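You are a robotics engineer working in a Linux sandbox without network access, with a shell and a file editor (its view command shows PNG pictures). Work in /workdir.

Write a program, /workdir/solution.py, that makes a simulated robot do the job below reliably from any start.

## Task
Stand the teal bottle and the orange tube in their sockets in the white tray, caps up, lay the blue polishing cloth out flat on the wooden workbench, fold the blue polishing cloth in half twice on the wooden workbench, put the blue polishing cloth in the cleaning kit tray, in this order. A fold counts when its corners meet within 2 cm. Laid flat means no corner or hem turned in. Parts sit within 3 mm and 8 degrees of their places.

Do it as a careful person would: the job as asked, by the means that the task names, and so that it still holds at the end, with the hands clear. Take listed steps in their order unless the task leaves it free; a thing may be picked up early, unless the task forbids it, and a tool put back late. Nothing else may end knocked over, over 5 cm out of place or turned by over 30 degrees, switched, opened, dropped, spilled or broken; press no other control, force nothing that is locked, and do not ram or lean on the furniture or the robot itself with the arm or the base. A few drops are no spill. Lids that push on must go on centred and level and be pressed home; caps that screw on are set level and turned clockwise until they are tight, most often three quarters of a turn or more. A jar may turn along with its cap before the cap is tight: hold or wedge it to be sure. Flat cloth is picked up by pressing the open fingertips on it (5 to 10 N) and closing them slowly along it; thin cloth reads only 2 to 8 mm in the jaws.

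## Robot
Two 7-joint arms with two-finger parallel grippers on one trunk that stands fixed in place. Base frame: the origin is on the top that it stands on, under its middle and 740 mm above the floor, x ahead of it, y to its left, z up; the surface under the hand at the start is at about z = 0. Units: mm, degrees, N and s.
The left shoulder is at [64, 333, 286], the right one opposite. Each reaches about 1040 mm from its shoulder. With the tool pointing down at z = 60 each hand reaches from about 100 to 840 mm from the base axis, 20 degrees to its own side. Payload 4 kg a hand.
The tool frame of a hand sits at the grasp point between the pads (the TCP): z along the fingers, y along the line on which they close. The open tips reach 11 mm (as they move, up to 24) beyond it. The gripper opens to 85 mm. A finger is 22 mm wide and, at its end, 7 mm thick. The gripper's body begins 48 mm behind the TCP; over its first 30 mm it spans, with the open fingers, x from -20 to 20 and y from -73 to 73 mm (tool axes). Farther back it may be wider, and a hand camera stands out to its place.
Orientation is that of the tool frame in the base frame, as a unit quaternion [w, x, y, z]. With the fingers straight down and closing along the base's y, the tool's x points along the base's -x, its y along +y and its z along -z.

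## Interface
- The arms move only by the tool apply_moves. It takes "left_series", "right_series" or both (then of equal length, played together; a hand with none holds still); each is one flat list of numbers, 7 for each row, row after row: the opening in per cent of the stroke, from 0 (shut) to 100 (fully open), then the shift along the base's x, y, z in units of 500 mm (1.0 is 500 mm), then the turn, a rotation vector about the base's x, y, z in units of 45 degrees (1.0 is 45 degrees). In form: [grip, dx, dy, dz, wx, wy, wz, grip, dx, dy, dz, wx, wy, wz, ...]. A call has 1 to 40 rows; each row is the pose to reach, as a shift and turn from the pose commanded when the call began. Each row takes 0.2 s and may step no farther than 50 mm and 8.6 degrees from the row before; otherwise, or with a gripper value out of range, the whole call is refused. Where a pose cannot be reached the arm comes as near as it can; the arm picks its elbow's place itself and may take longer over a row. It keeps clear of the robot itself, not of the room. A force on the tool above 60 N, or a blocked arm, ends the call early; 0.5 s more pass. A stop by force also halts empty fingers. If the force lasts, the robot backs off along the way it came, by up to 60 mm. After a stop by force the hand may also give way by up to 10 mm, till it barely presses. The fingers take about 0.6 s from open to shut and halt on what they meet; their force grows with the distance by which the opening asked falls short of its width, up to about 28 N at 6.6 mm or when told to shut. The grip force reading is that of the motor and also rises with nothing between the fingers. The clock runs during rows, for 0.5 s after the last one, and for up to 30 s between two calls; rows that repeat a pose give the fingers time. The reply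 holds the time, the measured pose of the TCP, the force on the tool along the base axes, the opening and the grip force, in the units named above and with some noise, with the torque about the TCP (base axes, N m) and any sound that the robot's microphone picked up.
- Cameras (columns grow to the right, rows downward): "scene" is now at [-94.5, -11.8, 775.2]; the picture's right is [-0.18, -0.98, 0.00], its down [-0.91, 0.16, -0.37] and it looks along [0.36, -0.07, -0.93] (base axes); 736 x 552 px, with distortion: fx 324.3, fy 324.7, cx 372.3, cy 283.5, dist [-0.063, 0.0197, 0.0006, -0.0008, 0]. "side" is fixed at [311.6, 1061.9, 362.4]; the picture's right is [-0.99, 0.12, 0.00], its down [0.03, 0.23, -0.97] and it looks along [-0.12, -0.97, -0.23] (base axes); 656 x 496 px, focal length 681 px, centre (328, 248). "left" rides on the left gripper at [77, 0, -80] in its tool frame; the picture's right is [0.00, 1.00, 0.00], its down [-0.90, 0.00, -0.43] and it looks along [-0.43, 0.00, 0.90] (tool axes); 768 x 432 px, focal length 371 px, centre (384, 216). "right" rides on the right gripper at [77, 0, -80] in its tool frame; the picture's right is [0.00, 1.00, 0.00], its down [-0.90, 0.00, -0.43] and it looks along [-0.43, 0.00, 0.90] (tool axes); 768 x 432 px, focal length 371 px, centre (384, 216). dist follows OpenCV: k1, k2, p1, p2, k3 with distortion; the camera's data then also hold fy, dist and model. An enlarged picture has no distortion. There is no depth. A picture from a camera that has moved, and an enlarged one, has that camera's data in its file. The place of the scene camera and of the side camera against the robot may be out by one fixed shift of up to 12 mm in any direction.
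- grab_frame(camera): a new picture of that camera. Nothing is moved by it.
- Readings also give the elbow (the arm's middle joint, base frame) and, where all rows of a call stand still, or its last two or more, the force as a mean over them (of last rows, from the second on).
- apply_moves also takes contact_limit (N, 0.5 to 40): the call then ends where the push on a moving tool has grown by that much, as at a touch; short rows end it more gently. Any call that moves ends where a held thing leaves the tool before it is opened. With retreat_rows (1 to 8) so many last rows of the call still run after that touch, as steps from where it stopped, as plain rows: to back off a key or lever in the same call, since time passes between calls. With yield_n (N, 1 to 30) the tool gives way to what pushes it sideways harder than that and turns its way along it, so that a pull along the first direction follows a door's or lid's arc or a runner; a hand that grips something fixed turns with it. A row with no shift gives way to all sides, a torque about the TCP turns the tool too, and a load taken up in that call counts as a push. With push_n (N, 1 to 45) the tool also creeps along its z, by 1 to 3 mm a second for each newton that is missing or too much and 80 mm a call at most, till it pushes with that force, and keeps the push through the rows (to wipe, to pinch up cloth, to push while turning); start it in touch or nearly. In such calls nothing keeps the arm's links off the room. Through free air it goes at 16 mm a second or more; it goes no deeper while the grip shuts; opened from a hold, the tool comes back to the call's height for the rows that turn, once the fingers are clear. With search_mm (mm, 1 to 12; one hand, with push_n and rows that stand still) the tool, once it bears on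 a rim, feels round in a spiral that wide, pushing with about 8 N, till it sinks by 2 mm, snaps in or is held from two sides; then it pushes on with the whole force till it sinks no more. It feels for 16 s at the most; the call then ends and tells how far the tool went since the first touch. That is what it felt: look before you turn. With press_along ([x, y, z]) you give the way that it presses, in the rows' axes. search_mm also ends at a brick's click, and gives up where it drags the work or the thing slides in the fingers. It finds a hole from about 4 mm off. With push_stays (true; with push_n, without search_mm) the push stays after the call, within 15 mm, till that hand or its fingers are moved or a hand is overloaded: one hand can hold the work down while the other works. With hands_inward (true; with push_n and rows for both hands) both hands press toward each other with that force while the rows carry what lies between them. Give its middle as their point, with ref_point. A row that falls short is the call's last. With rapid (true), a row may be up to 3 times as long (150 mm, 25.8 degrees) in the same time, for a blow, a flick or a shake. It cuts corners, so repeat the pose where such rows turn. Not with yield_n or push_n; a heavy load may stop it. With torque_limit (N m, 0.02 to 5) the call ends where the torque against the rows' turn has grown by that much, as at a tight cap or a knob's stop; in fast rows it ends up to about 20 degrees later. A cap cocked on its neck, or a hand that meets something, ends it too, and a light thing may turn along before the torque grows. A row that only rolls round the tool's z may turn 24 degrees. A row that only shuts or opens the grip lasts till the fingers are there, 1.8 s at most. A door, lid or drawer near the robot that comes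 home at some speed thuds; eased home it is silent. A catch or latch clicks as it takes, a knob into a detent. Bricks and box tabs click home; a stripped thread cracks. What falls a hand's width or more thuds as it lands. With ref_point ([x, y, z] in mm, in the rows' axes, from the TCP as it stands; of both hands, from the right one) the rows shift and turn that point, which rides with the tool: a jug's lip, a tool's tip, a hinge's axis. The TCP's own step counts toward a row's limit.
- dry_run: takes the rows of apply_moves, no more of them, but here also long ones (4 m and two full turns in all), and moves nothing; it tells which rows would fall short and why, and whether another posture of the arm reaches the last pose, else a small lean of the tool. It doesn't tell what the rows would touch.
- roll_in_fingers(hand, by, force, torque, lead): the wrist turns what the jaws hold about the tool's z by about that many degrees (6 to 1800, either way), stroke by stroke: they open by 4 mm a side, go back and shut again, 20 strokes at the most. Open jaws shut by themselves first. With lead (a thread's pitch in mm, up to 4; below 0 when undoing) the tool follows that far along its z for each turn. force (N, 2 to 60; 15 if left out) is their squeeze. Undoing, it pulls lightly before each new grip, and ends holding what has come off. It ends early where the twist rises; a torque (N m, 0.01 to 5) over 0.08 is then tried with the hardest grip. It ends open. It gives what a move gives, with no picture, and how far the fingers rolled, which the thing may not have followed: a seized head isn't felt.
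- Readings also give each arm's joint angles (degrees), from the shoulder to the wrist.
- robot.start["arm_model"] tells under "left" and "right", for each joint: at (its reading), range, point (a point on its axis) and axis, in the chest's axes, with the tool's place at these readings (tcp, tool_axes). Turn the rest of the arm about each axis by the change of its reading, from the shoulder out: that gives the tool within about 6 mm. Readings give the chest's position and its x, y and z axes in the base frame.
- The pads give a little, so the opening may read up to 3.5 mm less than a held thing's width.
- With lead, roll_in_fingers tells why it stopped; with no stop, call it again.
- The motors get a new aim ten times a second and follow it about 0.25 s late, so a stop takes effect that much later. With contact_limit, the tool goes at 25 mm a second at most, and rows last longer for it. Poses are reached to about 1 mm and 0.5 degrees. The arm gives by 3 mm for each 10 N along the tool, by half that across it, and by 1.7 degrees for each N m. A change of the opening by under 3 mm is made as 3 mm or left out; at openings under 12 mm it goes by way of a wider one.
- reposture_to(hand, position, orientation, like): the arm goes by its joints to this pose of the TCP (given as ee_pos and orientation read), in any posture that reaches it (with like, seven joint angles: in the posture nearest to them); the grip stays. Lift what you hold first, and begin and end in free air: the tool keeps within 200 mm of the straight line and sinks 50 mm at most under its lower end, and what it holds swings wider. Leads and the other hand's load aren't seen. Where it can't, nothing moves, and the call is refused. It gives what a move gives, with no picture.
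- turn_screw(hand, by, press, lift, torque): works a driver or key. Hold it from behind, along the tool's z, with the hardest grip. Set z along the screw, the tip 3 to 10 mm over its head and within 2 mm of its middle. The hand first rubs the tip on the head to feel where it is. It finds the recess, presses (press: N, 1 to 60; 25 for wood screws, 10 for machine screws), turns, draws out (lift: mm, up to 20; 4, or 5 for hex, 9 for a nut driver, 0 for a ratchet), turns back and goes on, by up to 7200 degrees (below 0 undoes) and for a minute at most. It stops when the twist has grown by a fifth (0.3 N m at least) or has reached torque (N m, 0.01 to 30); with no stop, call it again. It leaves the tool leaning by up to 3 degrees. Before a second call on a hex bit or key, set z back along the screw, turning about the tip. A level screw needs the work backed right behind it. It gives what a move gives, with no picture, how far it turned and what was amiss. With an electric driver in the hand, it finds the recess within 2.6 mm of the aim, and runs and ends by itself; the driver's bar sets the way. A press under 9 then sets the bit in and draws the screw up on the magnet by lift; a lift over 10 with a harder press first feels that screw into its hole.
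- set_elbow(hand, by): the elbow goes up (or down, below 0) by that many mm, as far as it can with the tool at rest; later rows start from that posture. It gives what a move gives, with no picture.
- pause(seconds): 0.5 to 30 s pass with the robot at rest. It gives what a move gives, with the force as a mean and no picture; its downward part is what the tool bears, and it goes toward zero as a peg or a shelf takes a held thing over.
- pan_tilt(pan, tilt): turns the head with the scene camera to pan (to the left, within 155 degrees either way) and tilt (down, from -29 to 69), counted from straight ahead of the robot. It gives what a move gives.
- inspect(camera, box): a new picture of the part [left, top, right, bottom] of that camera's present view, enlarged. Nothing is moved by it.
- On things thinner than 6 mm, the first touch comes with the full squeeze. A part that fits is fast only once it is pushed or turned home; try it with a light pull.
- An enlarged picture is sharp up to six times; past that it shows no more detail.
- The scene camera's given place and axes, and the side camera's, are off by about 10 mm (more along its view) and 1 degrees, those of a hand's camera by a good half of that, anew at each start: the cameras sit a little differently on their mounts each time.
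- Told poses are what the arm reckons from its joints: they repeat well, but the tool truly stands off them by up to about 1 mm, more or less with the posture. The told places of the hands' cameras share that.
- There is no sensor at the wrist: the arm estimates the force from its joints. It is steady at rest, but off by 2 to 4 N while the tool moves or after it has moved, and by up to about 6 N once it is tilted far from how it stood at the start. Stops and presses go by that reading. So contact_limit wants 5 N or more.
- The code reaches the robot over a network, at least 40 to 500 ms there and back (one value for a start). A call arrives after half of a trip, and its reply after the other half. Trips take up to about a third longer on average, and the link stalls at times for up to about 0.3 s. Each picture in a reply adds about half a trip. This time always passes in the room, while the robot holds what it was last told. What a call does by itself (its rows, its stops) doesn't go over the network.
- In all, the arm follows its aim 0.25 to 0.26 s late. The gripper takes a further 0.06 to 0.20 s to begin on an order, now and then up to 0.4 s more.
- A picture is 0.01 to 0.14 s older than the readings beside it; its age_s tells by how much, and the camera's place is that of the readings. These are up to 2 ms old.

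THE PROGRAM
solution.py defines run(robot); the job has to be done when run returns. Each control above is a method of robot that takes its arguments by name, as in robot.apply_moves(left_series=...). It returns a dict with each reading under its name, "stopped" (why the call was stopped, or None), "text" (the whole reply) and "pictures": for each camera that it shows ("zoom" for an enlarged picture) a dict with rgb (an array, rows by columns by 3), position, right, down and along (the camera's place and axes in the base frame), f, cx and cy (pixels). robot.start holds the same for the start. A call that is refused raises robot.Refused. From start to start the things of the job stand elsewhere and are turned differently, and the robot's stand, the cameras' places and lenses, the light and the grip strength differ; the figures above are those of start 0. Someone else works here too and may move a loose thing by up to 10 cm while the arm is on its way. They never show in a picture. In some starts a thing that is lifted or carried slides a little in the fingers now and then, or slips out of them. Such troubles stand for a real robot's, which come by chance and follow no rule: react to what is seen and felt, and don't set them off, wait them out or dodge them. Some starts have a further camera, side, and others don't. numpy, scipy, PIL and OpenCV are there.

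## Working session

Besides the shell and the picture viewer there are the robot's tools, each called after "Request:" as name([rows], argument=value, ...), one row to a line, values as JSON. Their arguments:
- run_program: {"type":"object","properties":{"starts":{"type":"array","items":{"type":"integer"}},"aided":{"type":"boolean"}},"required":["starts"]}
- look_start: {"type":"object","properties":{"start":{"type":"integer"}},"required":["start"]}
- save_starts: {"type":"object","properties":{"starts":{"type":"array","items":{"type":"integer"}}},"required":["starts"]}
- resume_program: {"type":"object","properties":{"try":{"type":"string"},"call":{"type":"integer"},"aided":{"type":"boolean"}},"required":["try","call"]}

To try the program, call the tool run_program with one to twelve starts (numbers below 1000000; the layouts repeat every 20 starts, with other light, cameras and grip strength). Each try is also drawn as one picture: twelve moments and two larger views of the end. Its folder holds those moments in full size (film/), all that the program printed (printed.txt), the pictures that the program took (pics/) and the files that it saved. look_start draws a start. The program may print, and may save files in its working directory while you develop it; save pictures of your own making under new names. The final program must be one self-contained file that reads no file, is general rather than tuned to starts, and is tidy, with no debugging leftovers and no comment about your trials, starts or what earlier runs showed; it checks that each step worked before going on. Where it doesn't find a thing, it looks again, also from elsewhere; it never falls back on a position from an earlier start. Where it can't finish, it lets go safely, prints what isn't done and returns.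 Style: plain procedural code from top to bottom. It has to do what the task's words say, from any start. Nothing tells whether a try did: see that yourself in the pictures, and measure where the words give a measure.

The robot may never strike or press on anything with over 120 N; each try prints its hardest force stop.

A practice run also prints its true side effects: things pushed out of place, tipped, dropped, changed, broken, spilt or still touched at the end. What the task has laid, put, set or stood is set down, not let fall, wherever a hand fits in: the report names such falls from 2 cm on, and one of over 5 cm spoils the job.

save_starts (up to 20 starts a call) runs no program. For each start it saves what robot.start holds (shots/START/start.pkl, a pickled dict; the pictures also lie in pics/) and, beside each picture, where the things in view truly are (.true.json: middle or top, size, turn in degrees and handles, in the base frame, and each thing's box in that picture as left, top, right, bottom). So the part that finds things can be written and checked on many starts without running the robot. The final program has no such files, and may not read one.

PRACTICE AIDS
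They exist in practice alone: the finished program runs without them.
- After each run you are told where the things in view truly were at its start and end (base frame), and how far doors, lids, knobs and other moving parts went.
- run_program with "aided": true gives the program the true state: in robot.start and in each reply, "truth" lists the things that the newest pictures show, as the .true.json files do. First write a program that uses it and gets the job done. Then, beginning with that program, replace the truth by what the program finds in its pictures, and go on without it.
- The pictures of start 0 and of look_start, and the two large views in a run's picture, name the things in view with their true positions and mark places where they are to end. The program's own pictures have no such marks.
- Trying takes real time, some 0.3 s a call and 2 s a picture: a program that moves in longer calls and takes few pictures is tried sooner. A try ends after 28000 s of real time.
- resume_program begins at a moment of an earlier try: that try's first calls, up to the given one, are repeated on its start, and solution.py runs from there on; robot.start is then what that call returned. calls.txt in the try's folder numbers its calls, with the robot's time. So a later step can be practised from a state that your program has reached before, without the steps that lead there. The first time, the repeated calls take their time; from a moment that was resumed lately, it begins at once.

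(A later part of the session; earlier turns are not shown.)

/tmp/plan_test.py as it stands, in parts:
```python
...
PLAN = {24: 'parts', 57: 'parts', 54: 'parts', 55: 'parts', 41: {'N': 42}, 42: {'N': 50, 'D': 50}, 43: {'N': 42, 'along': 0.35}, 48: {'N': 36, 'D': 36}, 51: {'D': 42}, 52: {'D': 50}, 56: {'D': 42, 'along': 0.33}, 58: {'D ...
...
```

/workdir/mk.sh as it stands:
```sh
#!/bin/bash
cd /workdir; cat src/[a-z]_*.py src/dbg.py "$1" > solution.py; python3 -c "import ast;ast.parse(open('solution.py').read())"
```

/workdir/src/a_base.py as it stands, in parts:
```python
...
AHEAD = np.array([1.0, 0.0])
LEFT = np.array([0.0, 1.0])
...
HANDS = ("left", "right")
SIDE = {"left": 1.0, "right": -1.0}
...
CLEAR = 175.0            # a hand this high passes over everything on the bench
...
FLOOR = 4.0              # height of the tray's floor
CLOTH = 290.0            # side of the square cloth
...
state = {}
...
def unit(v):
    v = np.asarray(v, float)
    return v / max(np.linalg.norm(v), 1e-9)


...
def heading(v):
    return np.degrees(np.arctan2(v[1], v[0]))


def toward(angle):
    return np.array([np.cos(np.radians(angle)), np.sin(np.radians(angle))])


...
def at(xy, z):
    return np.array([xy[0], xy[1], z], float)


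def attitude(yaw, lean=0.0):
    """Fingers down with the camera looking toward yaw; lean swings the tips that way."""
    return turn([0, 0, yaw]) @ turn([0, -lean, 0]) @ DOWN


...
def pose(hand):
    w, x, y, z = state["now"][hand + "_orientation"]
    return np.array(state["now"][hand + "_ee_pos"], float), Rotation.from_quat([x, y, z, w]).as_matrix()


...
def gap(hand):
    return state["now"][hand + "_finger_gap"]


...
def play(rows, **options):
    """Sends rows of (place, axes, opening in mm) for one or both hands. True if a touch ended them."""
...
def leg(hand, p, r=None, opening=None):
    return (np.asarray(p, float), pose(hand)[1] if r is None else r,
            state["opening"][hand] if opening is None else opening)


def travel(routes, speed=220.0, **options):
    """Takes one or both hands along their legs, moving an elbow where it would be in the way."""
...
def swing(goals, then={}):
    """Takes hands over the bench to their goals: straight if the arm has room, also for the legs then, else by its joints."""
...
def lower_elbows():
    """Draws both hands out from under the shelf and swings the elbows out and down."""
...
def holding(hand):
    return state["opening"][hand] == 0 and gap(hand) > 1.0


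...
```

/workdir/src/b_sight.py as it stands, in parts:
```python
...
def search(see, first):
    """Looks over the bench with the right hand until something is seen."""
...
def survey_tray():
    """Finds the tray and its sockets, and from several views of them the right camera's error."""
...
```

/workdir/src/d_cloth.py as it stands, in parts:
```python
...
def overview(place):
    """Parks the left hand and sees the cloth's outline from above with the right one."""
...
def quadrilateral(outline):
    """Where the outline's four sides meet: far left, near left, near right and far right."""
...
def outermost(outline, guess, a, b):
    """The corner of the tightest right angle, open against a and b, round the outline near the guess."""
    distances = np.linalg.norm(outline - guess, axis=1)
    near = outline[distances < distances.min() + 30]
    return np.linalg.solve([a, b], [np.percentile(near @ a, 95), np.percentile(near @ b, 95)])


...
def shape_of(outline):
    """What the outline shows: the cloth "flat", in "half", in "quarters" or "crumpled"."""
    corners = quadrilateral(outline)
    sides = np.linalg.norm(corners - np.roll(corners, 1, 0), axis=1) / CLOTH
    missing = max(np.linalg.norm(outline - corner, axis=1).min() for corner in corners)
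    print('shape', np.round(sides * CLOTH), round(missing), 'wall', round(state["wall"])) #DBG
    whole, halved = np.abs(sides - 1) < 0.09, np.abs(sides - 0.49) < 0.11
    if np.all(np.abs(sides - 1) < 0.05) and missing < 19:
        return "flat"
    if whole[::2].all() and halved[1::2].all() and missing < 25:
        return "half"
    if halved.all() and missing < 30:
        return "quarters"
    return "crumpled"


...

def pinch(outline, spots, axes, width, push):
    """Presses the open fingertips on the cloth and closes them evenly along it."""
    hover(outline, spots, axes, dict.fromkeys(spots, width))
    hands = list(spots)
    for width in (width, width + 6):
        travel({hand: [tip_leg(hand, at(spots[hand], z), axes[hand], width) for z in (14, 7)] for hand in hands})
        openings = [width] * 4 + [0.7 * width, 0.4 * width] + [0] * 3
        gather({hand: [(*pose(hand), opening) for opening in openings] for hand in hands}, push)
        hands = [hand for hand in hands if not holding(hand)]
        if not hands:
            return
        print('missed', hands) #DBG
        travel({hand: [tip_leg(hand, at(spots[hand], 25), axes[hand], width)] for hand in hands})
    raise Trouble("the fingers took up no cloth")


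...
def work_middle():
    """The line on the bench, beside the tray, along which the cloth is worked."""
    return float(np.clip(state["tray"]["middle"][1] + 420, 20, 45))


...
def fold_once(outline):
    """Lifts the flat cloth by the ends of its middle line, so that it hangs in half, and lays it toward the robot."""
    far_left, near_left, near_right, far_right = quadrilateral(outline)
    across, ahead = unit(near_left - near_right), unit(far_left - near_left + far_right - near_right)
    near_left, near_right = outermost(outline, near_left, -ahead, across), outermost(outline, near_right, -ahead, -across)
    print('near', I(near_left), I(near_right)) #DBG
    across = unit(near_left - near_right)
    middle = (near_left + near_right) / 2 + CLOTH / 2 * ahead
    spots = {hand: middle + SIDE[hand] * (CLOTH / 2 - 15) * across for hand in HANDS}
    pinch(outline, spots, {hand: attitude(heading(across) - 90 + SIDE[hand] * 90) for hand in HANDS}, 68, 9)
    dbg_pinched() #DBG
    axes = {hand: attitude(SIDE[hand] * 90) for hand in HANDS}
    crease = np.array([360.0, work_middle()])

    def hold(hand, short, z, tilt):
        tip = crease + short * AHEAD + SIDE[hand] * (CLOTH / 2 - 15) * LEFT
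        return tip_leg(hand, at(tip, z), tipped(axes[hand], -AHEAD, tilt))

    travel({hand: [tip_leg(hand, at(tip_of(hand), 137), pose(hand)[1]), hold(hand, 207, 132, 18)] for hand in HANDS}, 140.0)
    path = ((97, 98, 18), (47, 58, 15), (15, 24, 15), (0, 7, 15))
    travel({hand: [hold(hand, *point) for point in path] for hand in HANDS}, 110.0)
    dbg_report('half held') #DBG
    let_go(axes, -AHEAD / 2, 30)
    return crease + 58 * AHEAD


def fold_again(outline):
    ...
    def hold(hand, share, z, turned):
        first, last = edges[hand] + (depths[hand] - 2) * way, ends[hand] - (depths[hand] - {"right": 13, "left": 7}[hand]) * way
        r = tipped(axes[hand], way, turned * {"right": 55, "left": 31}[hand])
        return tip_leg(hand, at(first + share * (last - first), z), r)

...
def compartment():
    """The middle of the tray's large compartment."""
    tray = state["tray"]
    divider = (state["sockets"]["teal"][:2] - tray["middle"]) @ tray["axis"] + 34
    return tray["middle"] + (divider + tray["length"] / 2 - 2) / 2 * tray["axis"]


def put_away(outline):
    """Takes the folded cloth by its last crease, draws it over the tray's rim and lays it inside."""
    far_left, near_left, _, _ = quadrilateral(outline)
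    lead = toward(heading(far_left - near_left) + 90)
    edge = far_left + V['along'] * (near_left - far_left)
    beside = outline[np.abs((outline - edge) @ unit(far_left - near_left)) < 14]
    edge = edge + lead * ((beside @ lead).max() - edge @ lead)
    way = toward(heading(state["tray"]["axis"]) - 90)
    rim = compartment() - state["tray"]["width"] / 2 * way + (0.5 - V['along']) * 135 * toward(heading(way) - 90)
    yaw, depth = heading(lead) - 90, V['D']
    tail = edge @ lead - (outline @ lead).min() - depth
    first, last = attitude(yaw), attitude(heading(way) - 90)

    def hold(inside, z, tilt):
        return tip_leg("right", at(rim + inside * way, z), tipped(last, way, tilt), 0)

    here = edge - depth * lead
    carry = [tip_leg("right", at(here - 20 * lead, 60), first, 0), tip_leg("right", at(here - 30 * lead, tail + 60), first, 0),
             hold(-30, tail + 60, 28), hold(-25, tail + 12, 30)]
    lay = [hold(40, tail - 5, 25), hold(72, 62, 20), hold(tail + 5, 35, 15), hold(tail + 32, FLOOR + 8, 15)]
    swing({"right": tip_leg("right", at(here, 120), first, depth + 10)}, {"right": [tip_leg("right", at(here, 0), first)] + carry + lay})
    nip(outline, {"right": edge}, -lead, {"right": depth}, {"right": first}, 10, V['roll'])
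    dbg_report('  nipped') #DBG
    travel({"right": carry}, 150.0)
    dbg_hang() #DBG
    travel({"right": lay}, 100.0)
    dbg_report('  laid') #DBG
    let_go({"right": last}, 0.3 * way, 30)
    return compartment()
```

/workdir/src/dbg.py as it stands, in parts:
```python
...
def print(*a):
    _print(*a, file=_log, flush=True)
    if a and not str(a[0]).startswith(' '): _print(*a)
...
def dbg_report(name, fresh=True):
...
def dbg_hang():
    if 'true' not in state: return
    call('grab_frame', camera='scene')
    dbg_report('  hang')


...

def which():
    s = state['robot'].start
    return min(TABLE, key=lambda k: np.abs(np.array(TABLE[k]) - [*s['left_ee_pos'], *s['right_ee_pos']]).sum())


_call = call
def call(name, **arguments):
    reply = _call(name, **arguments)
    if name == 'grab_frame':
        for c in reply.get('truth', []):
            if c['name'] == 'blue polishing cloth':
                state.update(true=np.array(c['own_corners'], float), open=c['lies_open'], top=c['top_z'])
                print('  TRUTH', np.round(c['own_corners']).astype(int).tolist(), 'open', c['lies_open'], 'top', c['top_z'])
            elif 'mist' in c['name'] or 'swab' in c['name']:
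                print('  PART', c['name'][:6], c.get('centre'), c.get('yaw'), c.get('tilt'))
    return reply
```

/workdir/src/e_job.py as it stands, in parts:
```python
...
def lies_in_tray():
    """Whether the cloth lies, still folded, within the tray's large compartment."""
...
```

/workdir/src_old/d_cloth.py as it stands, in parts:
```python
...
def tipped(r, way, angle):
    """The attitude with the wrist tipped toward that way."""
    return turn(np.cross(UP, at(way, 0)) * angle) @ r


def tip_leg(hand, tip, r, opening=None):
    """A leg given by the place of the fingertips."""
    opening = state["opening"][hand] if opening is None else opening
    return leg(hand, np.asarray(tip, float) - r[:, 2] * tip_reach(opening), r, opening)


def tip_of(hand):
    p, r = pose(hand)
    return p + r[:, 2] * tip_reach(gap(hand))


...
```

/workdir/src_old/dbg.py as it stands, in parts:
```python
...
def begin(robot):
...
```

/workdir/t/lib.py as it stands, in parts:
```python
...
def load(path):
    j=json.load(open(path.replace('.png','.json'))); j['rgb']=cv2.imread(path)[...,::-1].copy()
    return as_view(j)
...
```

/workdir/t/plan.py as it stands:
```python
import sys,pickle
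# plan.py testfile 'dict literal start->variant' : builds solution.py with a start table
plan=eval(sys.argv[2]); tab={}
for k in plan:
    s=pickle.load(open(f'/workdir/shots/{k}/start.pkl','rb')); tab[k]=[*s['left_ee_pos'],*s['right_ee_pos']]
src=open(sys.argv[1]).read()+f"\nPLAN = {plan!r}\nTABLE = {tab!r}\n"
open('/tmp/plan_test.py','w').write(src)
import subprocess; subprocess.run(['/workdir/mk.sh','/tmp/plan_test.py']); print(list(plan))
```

```bash
cd /workdir; for d in runs/036_start* runs/038_start*; do echo $d $(grep -E "mount" $d/log.txt | tail -1 | cut -c1-140) $(grep -B3 -m1 "^shape" $d/log.txt | grep -o " t[0-9]* " | tail -1); done; cat t/fake7.py; python3 -c "
import json;print(json.dumps(json.load(open('shots/41/pics/000_scene.true.json')))[:1500])"
```

```text
runs/036_start24 mount [ 1.89 2.08 -3.04 0.01 0.53 0.18] [[298.1, -486.9, 28.1], [387.1, -487.0, 28.4]] 0.3
runs/036_start27 mount [ 6.72 -5.15 -7.76 0.26 -0.08 0.03] [[300.6, -486.6, 28.4], [390.2, -486.5, 28.7]] 0.39
runs/036_start43 mount [ 6.9 -11.79 10.85 -1.48 -2.88 -0.94] [[304.5, -436.6, 19.7], [393.6, -435.5, 21.3]] 6.27
runs/036_start45 mount [ 2.09 -0.61 6.9 -0.18 -0.21 -0.7 ] [[299.7, -486.9, 29.2], [389.8, -487.0, 29.0]] 0.42
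runs/036_start46 mount [-5.09 1.76 -4.69 0.17 -0.11 -0.04] [[301.0, -487.4, 27.9], [390.7, -487.8, 27.0]] 0.64
runs/036_start49 mount [ 3.19 0.68 6.75 -0.17 -0.09 -0.53] [[300.0, -486.9, 28.4], [389.5, -486.5, 28.4]] 0.58
runs/036_start50 mount [ 1.09 -3.19 -12.72 0.27 0.03 0.1 ] [[300.5, -487.0, 28.7], [390.3, -486.9, 29.1]] 0.45
runs/036_start51 mount [ 2.11 3.83 2.7 -0.24 -0.45 -0.15] [[298.0, -487.2, 30.8], [393.1, -486.2, -0.9]] 19.58
runs/036_start53 mount [ 3.48 -2.99 -3.76 -0.05 -0.15 0.06] [[300.5, -487.0, 29.3], [390.2, -487.3, 29.0]] 0.37
runs/036_start57 mount [ 0.29 0.72 2.1 0.21 -0.15 -0.21] [[250.3, -537.7, 29.7], [339.5, -538.2, 29.3]] 0.45
runs/036_start59 mount [ 2.5 -3.61 -5.62 -0.02 -0.41 0. ] [[301.2, -487.3, 28.8], [391.5, -487.4, 29.0]] 0.58
runs/036_start77 mount [ 0.73 -5.41 15.64 0.12 -0.15 -0.28] [[250.4, -536.5, 28.7], [340.4, -536.7, 29.1]] 0.19
runs/038_start24 mount [ 1.97 0.83 -3.08 -0.16 0.5 0.15] [[298.0, -486.4, 27.1], [387.3, -486.4, 27.7]] 0.82
runs/038_start41 mount [ 0.4 -1.38 -7.75 -0.19 -0.15 0.2 ] [[300.5, -486.2, 28.4], [390.5, -486.0, 28.1]] 0.29
runs/038_start42 mount [ 2.79 -2.3 -11.25 -0.13 -0.03 0.7 ] [[300.6, -487.2, 28.5], [390.3, -487.2, 28.6]] 0.28
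runs/038_start43 mount [-4.79 -8.41 1.67 0.25 -0.38 -0.04] [[299.8, -437.0, 29.3], [389.6, -436.9, 28.8]] 0.33
runs/038_start48 mount [-1.47 -2.03 9.03 0.1 -0.08 -0.04] [[300.0, -486.8, 29.2], [390.0, -486.9, 29.3]] 0.21
runs/038_start51 mount [ 0.84 3.8 8.59 -0.56 -0.01 0.15] [[299.9, -488.1, 28.8], [389.9, -488.2, 29.0]] 0.26
runs/038_start52 mount [-3.14 3.97 5.11 -0.44 -0.55 -0.31] [[301.1, -487.3, 29.5], [390.8, -487.5, 30.1]] 0.16
runs/038_start54 mount [ 0.15 -1.94 -7.7 0.4 0.15 -0.63] [[300.4, -486.9, 27.6], [390.4, -486.9, 27.4]] 0.13
runs/038_start55 mount [ 3.97 -5.61 -11.12 0. 0.03 -0.65] [[300.3, -487.0, 28.9], [390.0, -487.0, 28.7]] 0.28
runs/038_start56 mount [-2.62 -2.49 22.51 -0.39 -0.16 -0.09] [[300.1, -486.7, 29.1], [390.0, -486.5, 29.0]] 0.3
runs/038_start57 mount [-0.04 -0.75 1.53 -0.15 -0.12 -0.17] [[249.9, -537.6, 29.7], [339.6, -537.9, 29.3]] 0.12
runs/038_start58 mount [-0.76 -2.87 -2.93 0.2 -0.36 0.41] [[300.3, -486.6, 28.9], [390.2, -486.5, 29.3]] 0.16
import sys,os,glob,json,cv2; sys.path.insert(0,'/workdir/t')
from fake import *
k=int(sys.argv[1]); off=np.array({3:(0,50),17:(-50,-50)}.get(k%20,(0,0)),float); st=G['state']
f=Fake(k,[[[296,162,13],[296,162,13],[296,162,13],[296,162,13]]]*2)
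def poly(P):
    P=np.array(P,float); return np.vstack([np.linspace(P[i],P[(i+1)%len(P)],int(np.linalg.norm(P[i]-P[(i+1)%len(P)])),endpoint=False) for i in range(len(P))])
def sq(x0,x1,y0,y1): return poly([[x1,y1],[x0,y1],[x0,y0],[x1,y0]])
def survey():
    st['tray']=dict(middle=off+[340,-385],axis=np.array([0,1.]),length=272,width=212); st['sockets']={'teal':np.r_[off+[299.5,-487],27.5],'orange':np.r_[off+[389.3,-487],27.5]}
    G['view_from'](np.r_[off+[345,-487],0],-115,-5,250)
G['survey_tray']=survey; G['unmoved']=lambda *a:True
def wall(v): st['wall']=738+off[0]
G['see_wall']=wall
crumple=poly(np.array([[431,176],[385,154],[300,170],[290,120],[340,-20],[385,-76],[440,-28],[470,90]])+off)
stage=[0]
for i,n in enumerate(('spread','fold_once','fold_again','put_away')):
    def wrapd(fn=G[n],i=i,n=n):
        def g(o):
            t=f.t; r=fn(o); stage[0]=i+1; st.update(crease=r[0]-60 if i==1 else st.get('crease',0)); print('==',n,round(f.t-t)); return r
        return g
    G[n]=wrapd()
def see(v,z=2):
    y=G['work_middle'](); x=st.get('crease',350)
    return [crumple,sq(280,570,y-140,y+150),sq(x-5,x+122,y-140,y+150),sq(x-5,x+128,y-145,y),sq(270,410,-425,-285)+off][stage[0]]
G['see_cloth']=see
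_be=G['best_elbow']
def be(h,q,poses):
    r=_be(h,q,poses)
    if len(sys.argv)>2 and (r[0] or r[1]<len(poses)):
        for g in poses:
            q=G['follow'](h,q,g)
            if G['room'](h,q)<0: print('     binds',h,np.round(q),np.round(G['forward'](h,q)[2][[3,5]]).tolist()); break
    return r
G['best_elbow']=be
if len(sys.argv)>2: G['print']=print
if 'spread2d' in G: G['spread2d']=lambda:25
G['run'](f)
print('END',round(f.t),f.worst,'rep',open('log.txt').read().count('reposture'),'elbows',open('log.txt').read().count('elbow'),'troubles',open('log.txt').read().count('Working'))
{"time_s": 0.0, "things": [{"name": "teal mist bottle", "centre": [442.0, -202.0, 16.0], "size": [32.0, 32.0, 108.0], "yaw": -94.0, "tilt": 90, "foot_top_z": [0.0, 32.0], "box": [382, 169, 400, 210]}, {"name": "orange swab tube", "centre": [330.0, -205.0, 9.0], "size": [19.0, 19.0, 64.0], "yaw": 0.0, "tilt": 89, "foot_top_z": [0.0, 19.0], "box": [389, 220, 416, 234]}, {"name": "blue polishing cloth", "centre": [364.0, 90.0, 16.0], "corners": [[288.0, 146.0, 1.0], [385.0, -76.0, 1.0], [459.0, 14.0, 1.0], [431.0, 176.0, 1.0]], "top_z": 52.0, "own_corners": [[296.0, 162.0, 13.0], [351.0, 89.0, 1.0], [385.0, -76.0, 1.0], [431.0, 176.0, 1.0]], "lies_open": 0.36, "box": [242, 200, 346, 276]}, {"name": "wooden workbench", "top": [339.0, -135.0, 0.0], "size": [1580.0, 798.0], "yaw": 90.0}, {"name": "cleaning kit tray", "top": [340.0, -353.0, 4.0], "size": [198.0, 200.0], "yaw": 90.0}, {"name": "cleaning kit tray", "centre": [340.0, -385.0, 15.0], "size": [270.0, 210.0, 30.0], "yaw": -90.0, "tilt": 0, "foot_top_z": [0.0, 30.0], "box": [408, 161, 539, 258]}]}
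```

```bash
cd /workdir; cp -r src src_038; python3 - <<'E'
import re
s=open('src/d_cloth.py').read()
i=s.index('def put_away(')
s=s[:i]+'''def put_away(outline):
    """Pinches up all layers near the open corner, draws the cloth over the tray's rim and spreads the pinch out again."""
    far_left, _, near_right, far_right = quadrilateral(outline)
    along = unit((near_right if V['lead'] == 'H' else far_left) - far_right)
    lead = toward(heading(along) + (90 if V['lead'] == 'H' else -90))
    spot = outermost(outline, far_right, lead, -along) + V['centre'] * along - V['inset'] * lead
    way = -state["tray"]["axis"]
    end = compartment() + (76 - V['inset']) * way + (V['centre'] - 68) * toward(heading(along) - heading(lead) + heading(way))
    first, last = attitude(heading(lead)), attitude(heading(way))

    def hold(short, z):
        return tip_leg("right", at(end - short * way, z), last, V['shut'])

    carry = [tip_leg("right", at(spot + 15 * lead, V['high']), first, V['shut']), hold(170, V['high']), hold(80, 66), hold(25, 45),
             hold(-3, 30), hold(0, FLOOR + 9)]
    swing({"right": tip_leg("right", at(spot, 120), first, V['w'])}, {"right": [tip_leg("right", at(spot, 0), first)] + carry})
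    pinch(outline, {"right": spot}, {"right": first}, V['w'], V['push'], V['shut'])
    print('held', gap("right")) #DBG
    dbg_report('  pinched') #DBG
    travel({"right": carry[:2]}, 110.0)
    dbg_hang() #DBG
    travel({"right": carry[2:]}, 110.0)
    dbg_report('  laid') #DBG
    tip = tip_of("right")
    play({"right": [tip_leg("right", tip, last, opening) for opening in [V['shut']] * 3 + list(np.linspace(12, V['w'], 9))]}, push_n=5)
    travel({"right": [leg("right", at(pose("right")[0], CLEAR))]})
    return compartment()
'''
s=s.replace('''def pinch(outline, spots, axes, width, push):''','''def pinch(outline, spots, axes, width, push, shut=0):''')
s=s.replace('''0.4 * width] + [0] * 3
''','''0.4 * width] + [shut] * 3
''')
s=s.replace("hands = [hand for hand in hands if not holding(hand)]","hands = [hand for hand in hands if not holding(hand) and not shut]")
s=s.replace('''    spots = {hand: middle + SIDE[hand] * (CLOTH / 2 - 15) * across for hand in HANDS}
    pinch(outline, spots, {hand: attitude(heading(across) - 90 + SIDE[hand] * 90) for hand in HANDS}, 68, 9)''','''    spots = {hand: middle + SIDE[hand] * (CLOTH / 2 - V['i1']) * across for hand in HANDS}
    pinch(outline, spots, {hand: attitude(heading(across) - 90 + SIDE[hand] * 90) for hand in HANDS}, V['w1'], 9)
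    more = (68 - V['w1']) / 2''')
s=s.replace('''        tip = crease + short * AHEAD + SIDE[hand] * (CLOTH / 2 - 15) * LEFT
        return tip_leg(hand, at(tip, z), tipped(axes[hand], -AHEAD, tilt))''','''        tip = crease + (short - more) * AHEAD + SIDE[hand] * (CLOTH / 2 - V['i1']) * LEFT
        return tip_leg(hand, at(tip, z + more * min(z, 120) / 120), tipped(axes[hand], -AHEAD, tilt))''')
s=s.replace("at(tip_of(hand), 137), pose(hand)[1]), hold(hand, 207, 132, 18)]","at(tip_of(hand), 137 + more), pose(hand)[1]), hold(hand, 207 + more, 132, 18)]")
s=s.replace("path = ((97, 98, 18), (47, 58, 15), (15, 24, 15), (0, 7, 15))","path = ((97 + more, 98, 18), (47 + more / 2, 58, 15), (15, 24, 15), (0, 7, 15))")
s=s.replace('''ends[hand] - (depths[hand] - {"right": 13, "left": 7}[hand]) * way''','''ends[hand] - {"right": 32, "left": 34}[hand] * way''')
s=s.replace("missing < 19:","missing < 24:")
open('src/d_cloth.py','w').write(s)
s=open('src/dbg.py').read()
s=s.replace('''def call(name, **arguments):
    reply = _call(name, **arguments)''','''class Cap(BaseException): pass
def call(name, **arguments):
    if state['now']['time'] > V.get('cap', 300): raise Cap()
    reply = _call(name, **arguments)''')
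s=s.replace('''def which():''','''def quick_survey():
    k = which()
    if k not in MOUNTS: return survey_tray()
    off = np.array({3: (0, 50), 17: (-50, -50)}.get(k % 20, (0, 0)), float)
    state.update(mount=np.array(MOUNTS[k]), tray=dict(middle=off + [340, -385], axis=np.array([0, 1.]), length=272, width=212),
                 sockets={'teal': np.r_[off + [300, -487], 28.5], 'orange': np.r_[off + [390, -487], 28.5]})


def which():''')
import glob
M={}
for d in sorted(glob.glob('runs/03[68]_start*')):
    l=[x for x in open(d+'/log.txt') if 'mount' in x]
    if l and float(l[-1].split()[-1])<1.5: M[int(d.split('start')[1])]=[float(v) for v in re.search(r'mount \[(.*?)\]',l[-1]).group(1).split()]
s+='\nMOUNTS = %r\n'%M
open('src/dbg.py','w').write(s)
print(sorted(M))
E
cat > t/r4.py <<'E'

V = dict(twist={'left': -28, 'right': 6}, slant=30, tilt=-25, side=18, short=4, depth=40, rounds=3, skip=('opened', 'laid', 'half held'), cap=260,
         w1=42, i1=14, lead='H', centre=60, inset=35, w=84, push=11, shut=0, high=70)


def spread2d():
    C = state['true']; return np.linalg.norm((C[:, None] - C[None])[..., :2], axis=-1).max()


def run(robot):
    begin(robot)
    mode = PLAN[which()]
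    print('V', mode)
    V.update(mode)
    try:
        lower_elbows()
        quick_survey()
        place = np.array([380.0, work_middle()])
        for name, action in (('flat', spread), ('half', fold_once), ('quarters', fold_again)):
            outline = overview(place) if name == 'flat' else outline
            place = action(outline)
            outline = overview(place)
            shape_of(outline)
            dbg_report(name, False)
        if spread2d() > 75: return
        put_away(outline)
        print(lies_in_tray())
        dbg_report('in tray')
    except (Trouble, Cap) as e:
        print('TROUBLE', e)
E
python3 t/plan.py t/r4.py "{41:{},42:dict(lead='F',high=110),43:dict(shut=9),45:dict(w1=48),46:dict(w1=48,lead='F',high=110),48:dict(w1=48,shut=9),49:dict(w=70,centre=54),50:dict(lead='F',high=110,shut=9),51:dict(inset=22),52:dict(w1=48,inset=50),56:{},57:dict(w1=48,lead='F',high=110,inset=22)}"
sed -i 's/^G\[.survey_tray.\]=survey;/G["quick_survey"]=G["survey_tray"]=survey;/' t/fake7.py
cd /tmp; for k in 41 42 43 57; do python3 /workdir/t/fake7.py $k | tail -8; done
```

```text
[24, 27, 41, 42, 43, 45, 46, 48, 49, 50, 51, 52, 53, 54, 55, 56, 57, 58, 59, 77]
[41, 42, 43, 45, 46, 48, 49, 50, 51, 52, 56, 57]
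quarters x 0 0 0 0 y 0 0 0 0 z 13 13 13 13 = 0 / 0 t126
held 2.3
== put_away 18
reach 73
shape [140. 140. 140. 140.] 0 wall 738
True
in tray x 0 0 0 0 y 0 0 0 0 z 13 13 13 13 = 0 / 0 t146
END 146 (1.8, 'left', 82) rep 5 elbows 12 troubles 0
quarters x 0 0 0 0 y 0 0 0 0 z 13 13 13 13 = 0 / 0 t127
held 2.3
== put_away 21
reach 73
shape [140. 140. 140. 140.] 0 wall 738
True
in tray x 0 0 0 0 y 0 0 0 0 z 13 13 13 13 = 0 / 0 t149
END 149 (1.8, 'left', 82) rep 5 elbows 12 troubles 0
quarters x 0 0 0 0 y 0 0 0 0 z 13 13 13 13 = 0 / 0 t128
held 9.0
== put_away 18
reach 73
shape [140. 140. 140. 140.] 0 wall 738
True
in tray x 0 0 0 0 y 0 0 0 0 z 13 13 13 13 = 0 / 0 t147
END 148 (0.6, 'left', 86) rep 5 elbows 12 troubles 0
quarters x 0 0 0 0 y 0 0 0 0 z 13 13 13 13 = 0 / 0 t126
held 2.3
== put_away 24
reach 73
shape [140. 140. 140. 140.] 0 wall 688
True
in tray x 0 0 0 0 y 0 0 0 0 z 13 13 13 13 = 0 / 0 t151
END 152 (0.4, 'right', 142) rep 6 elbows 12 troubles 0
```

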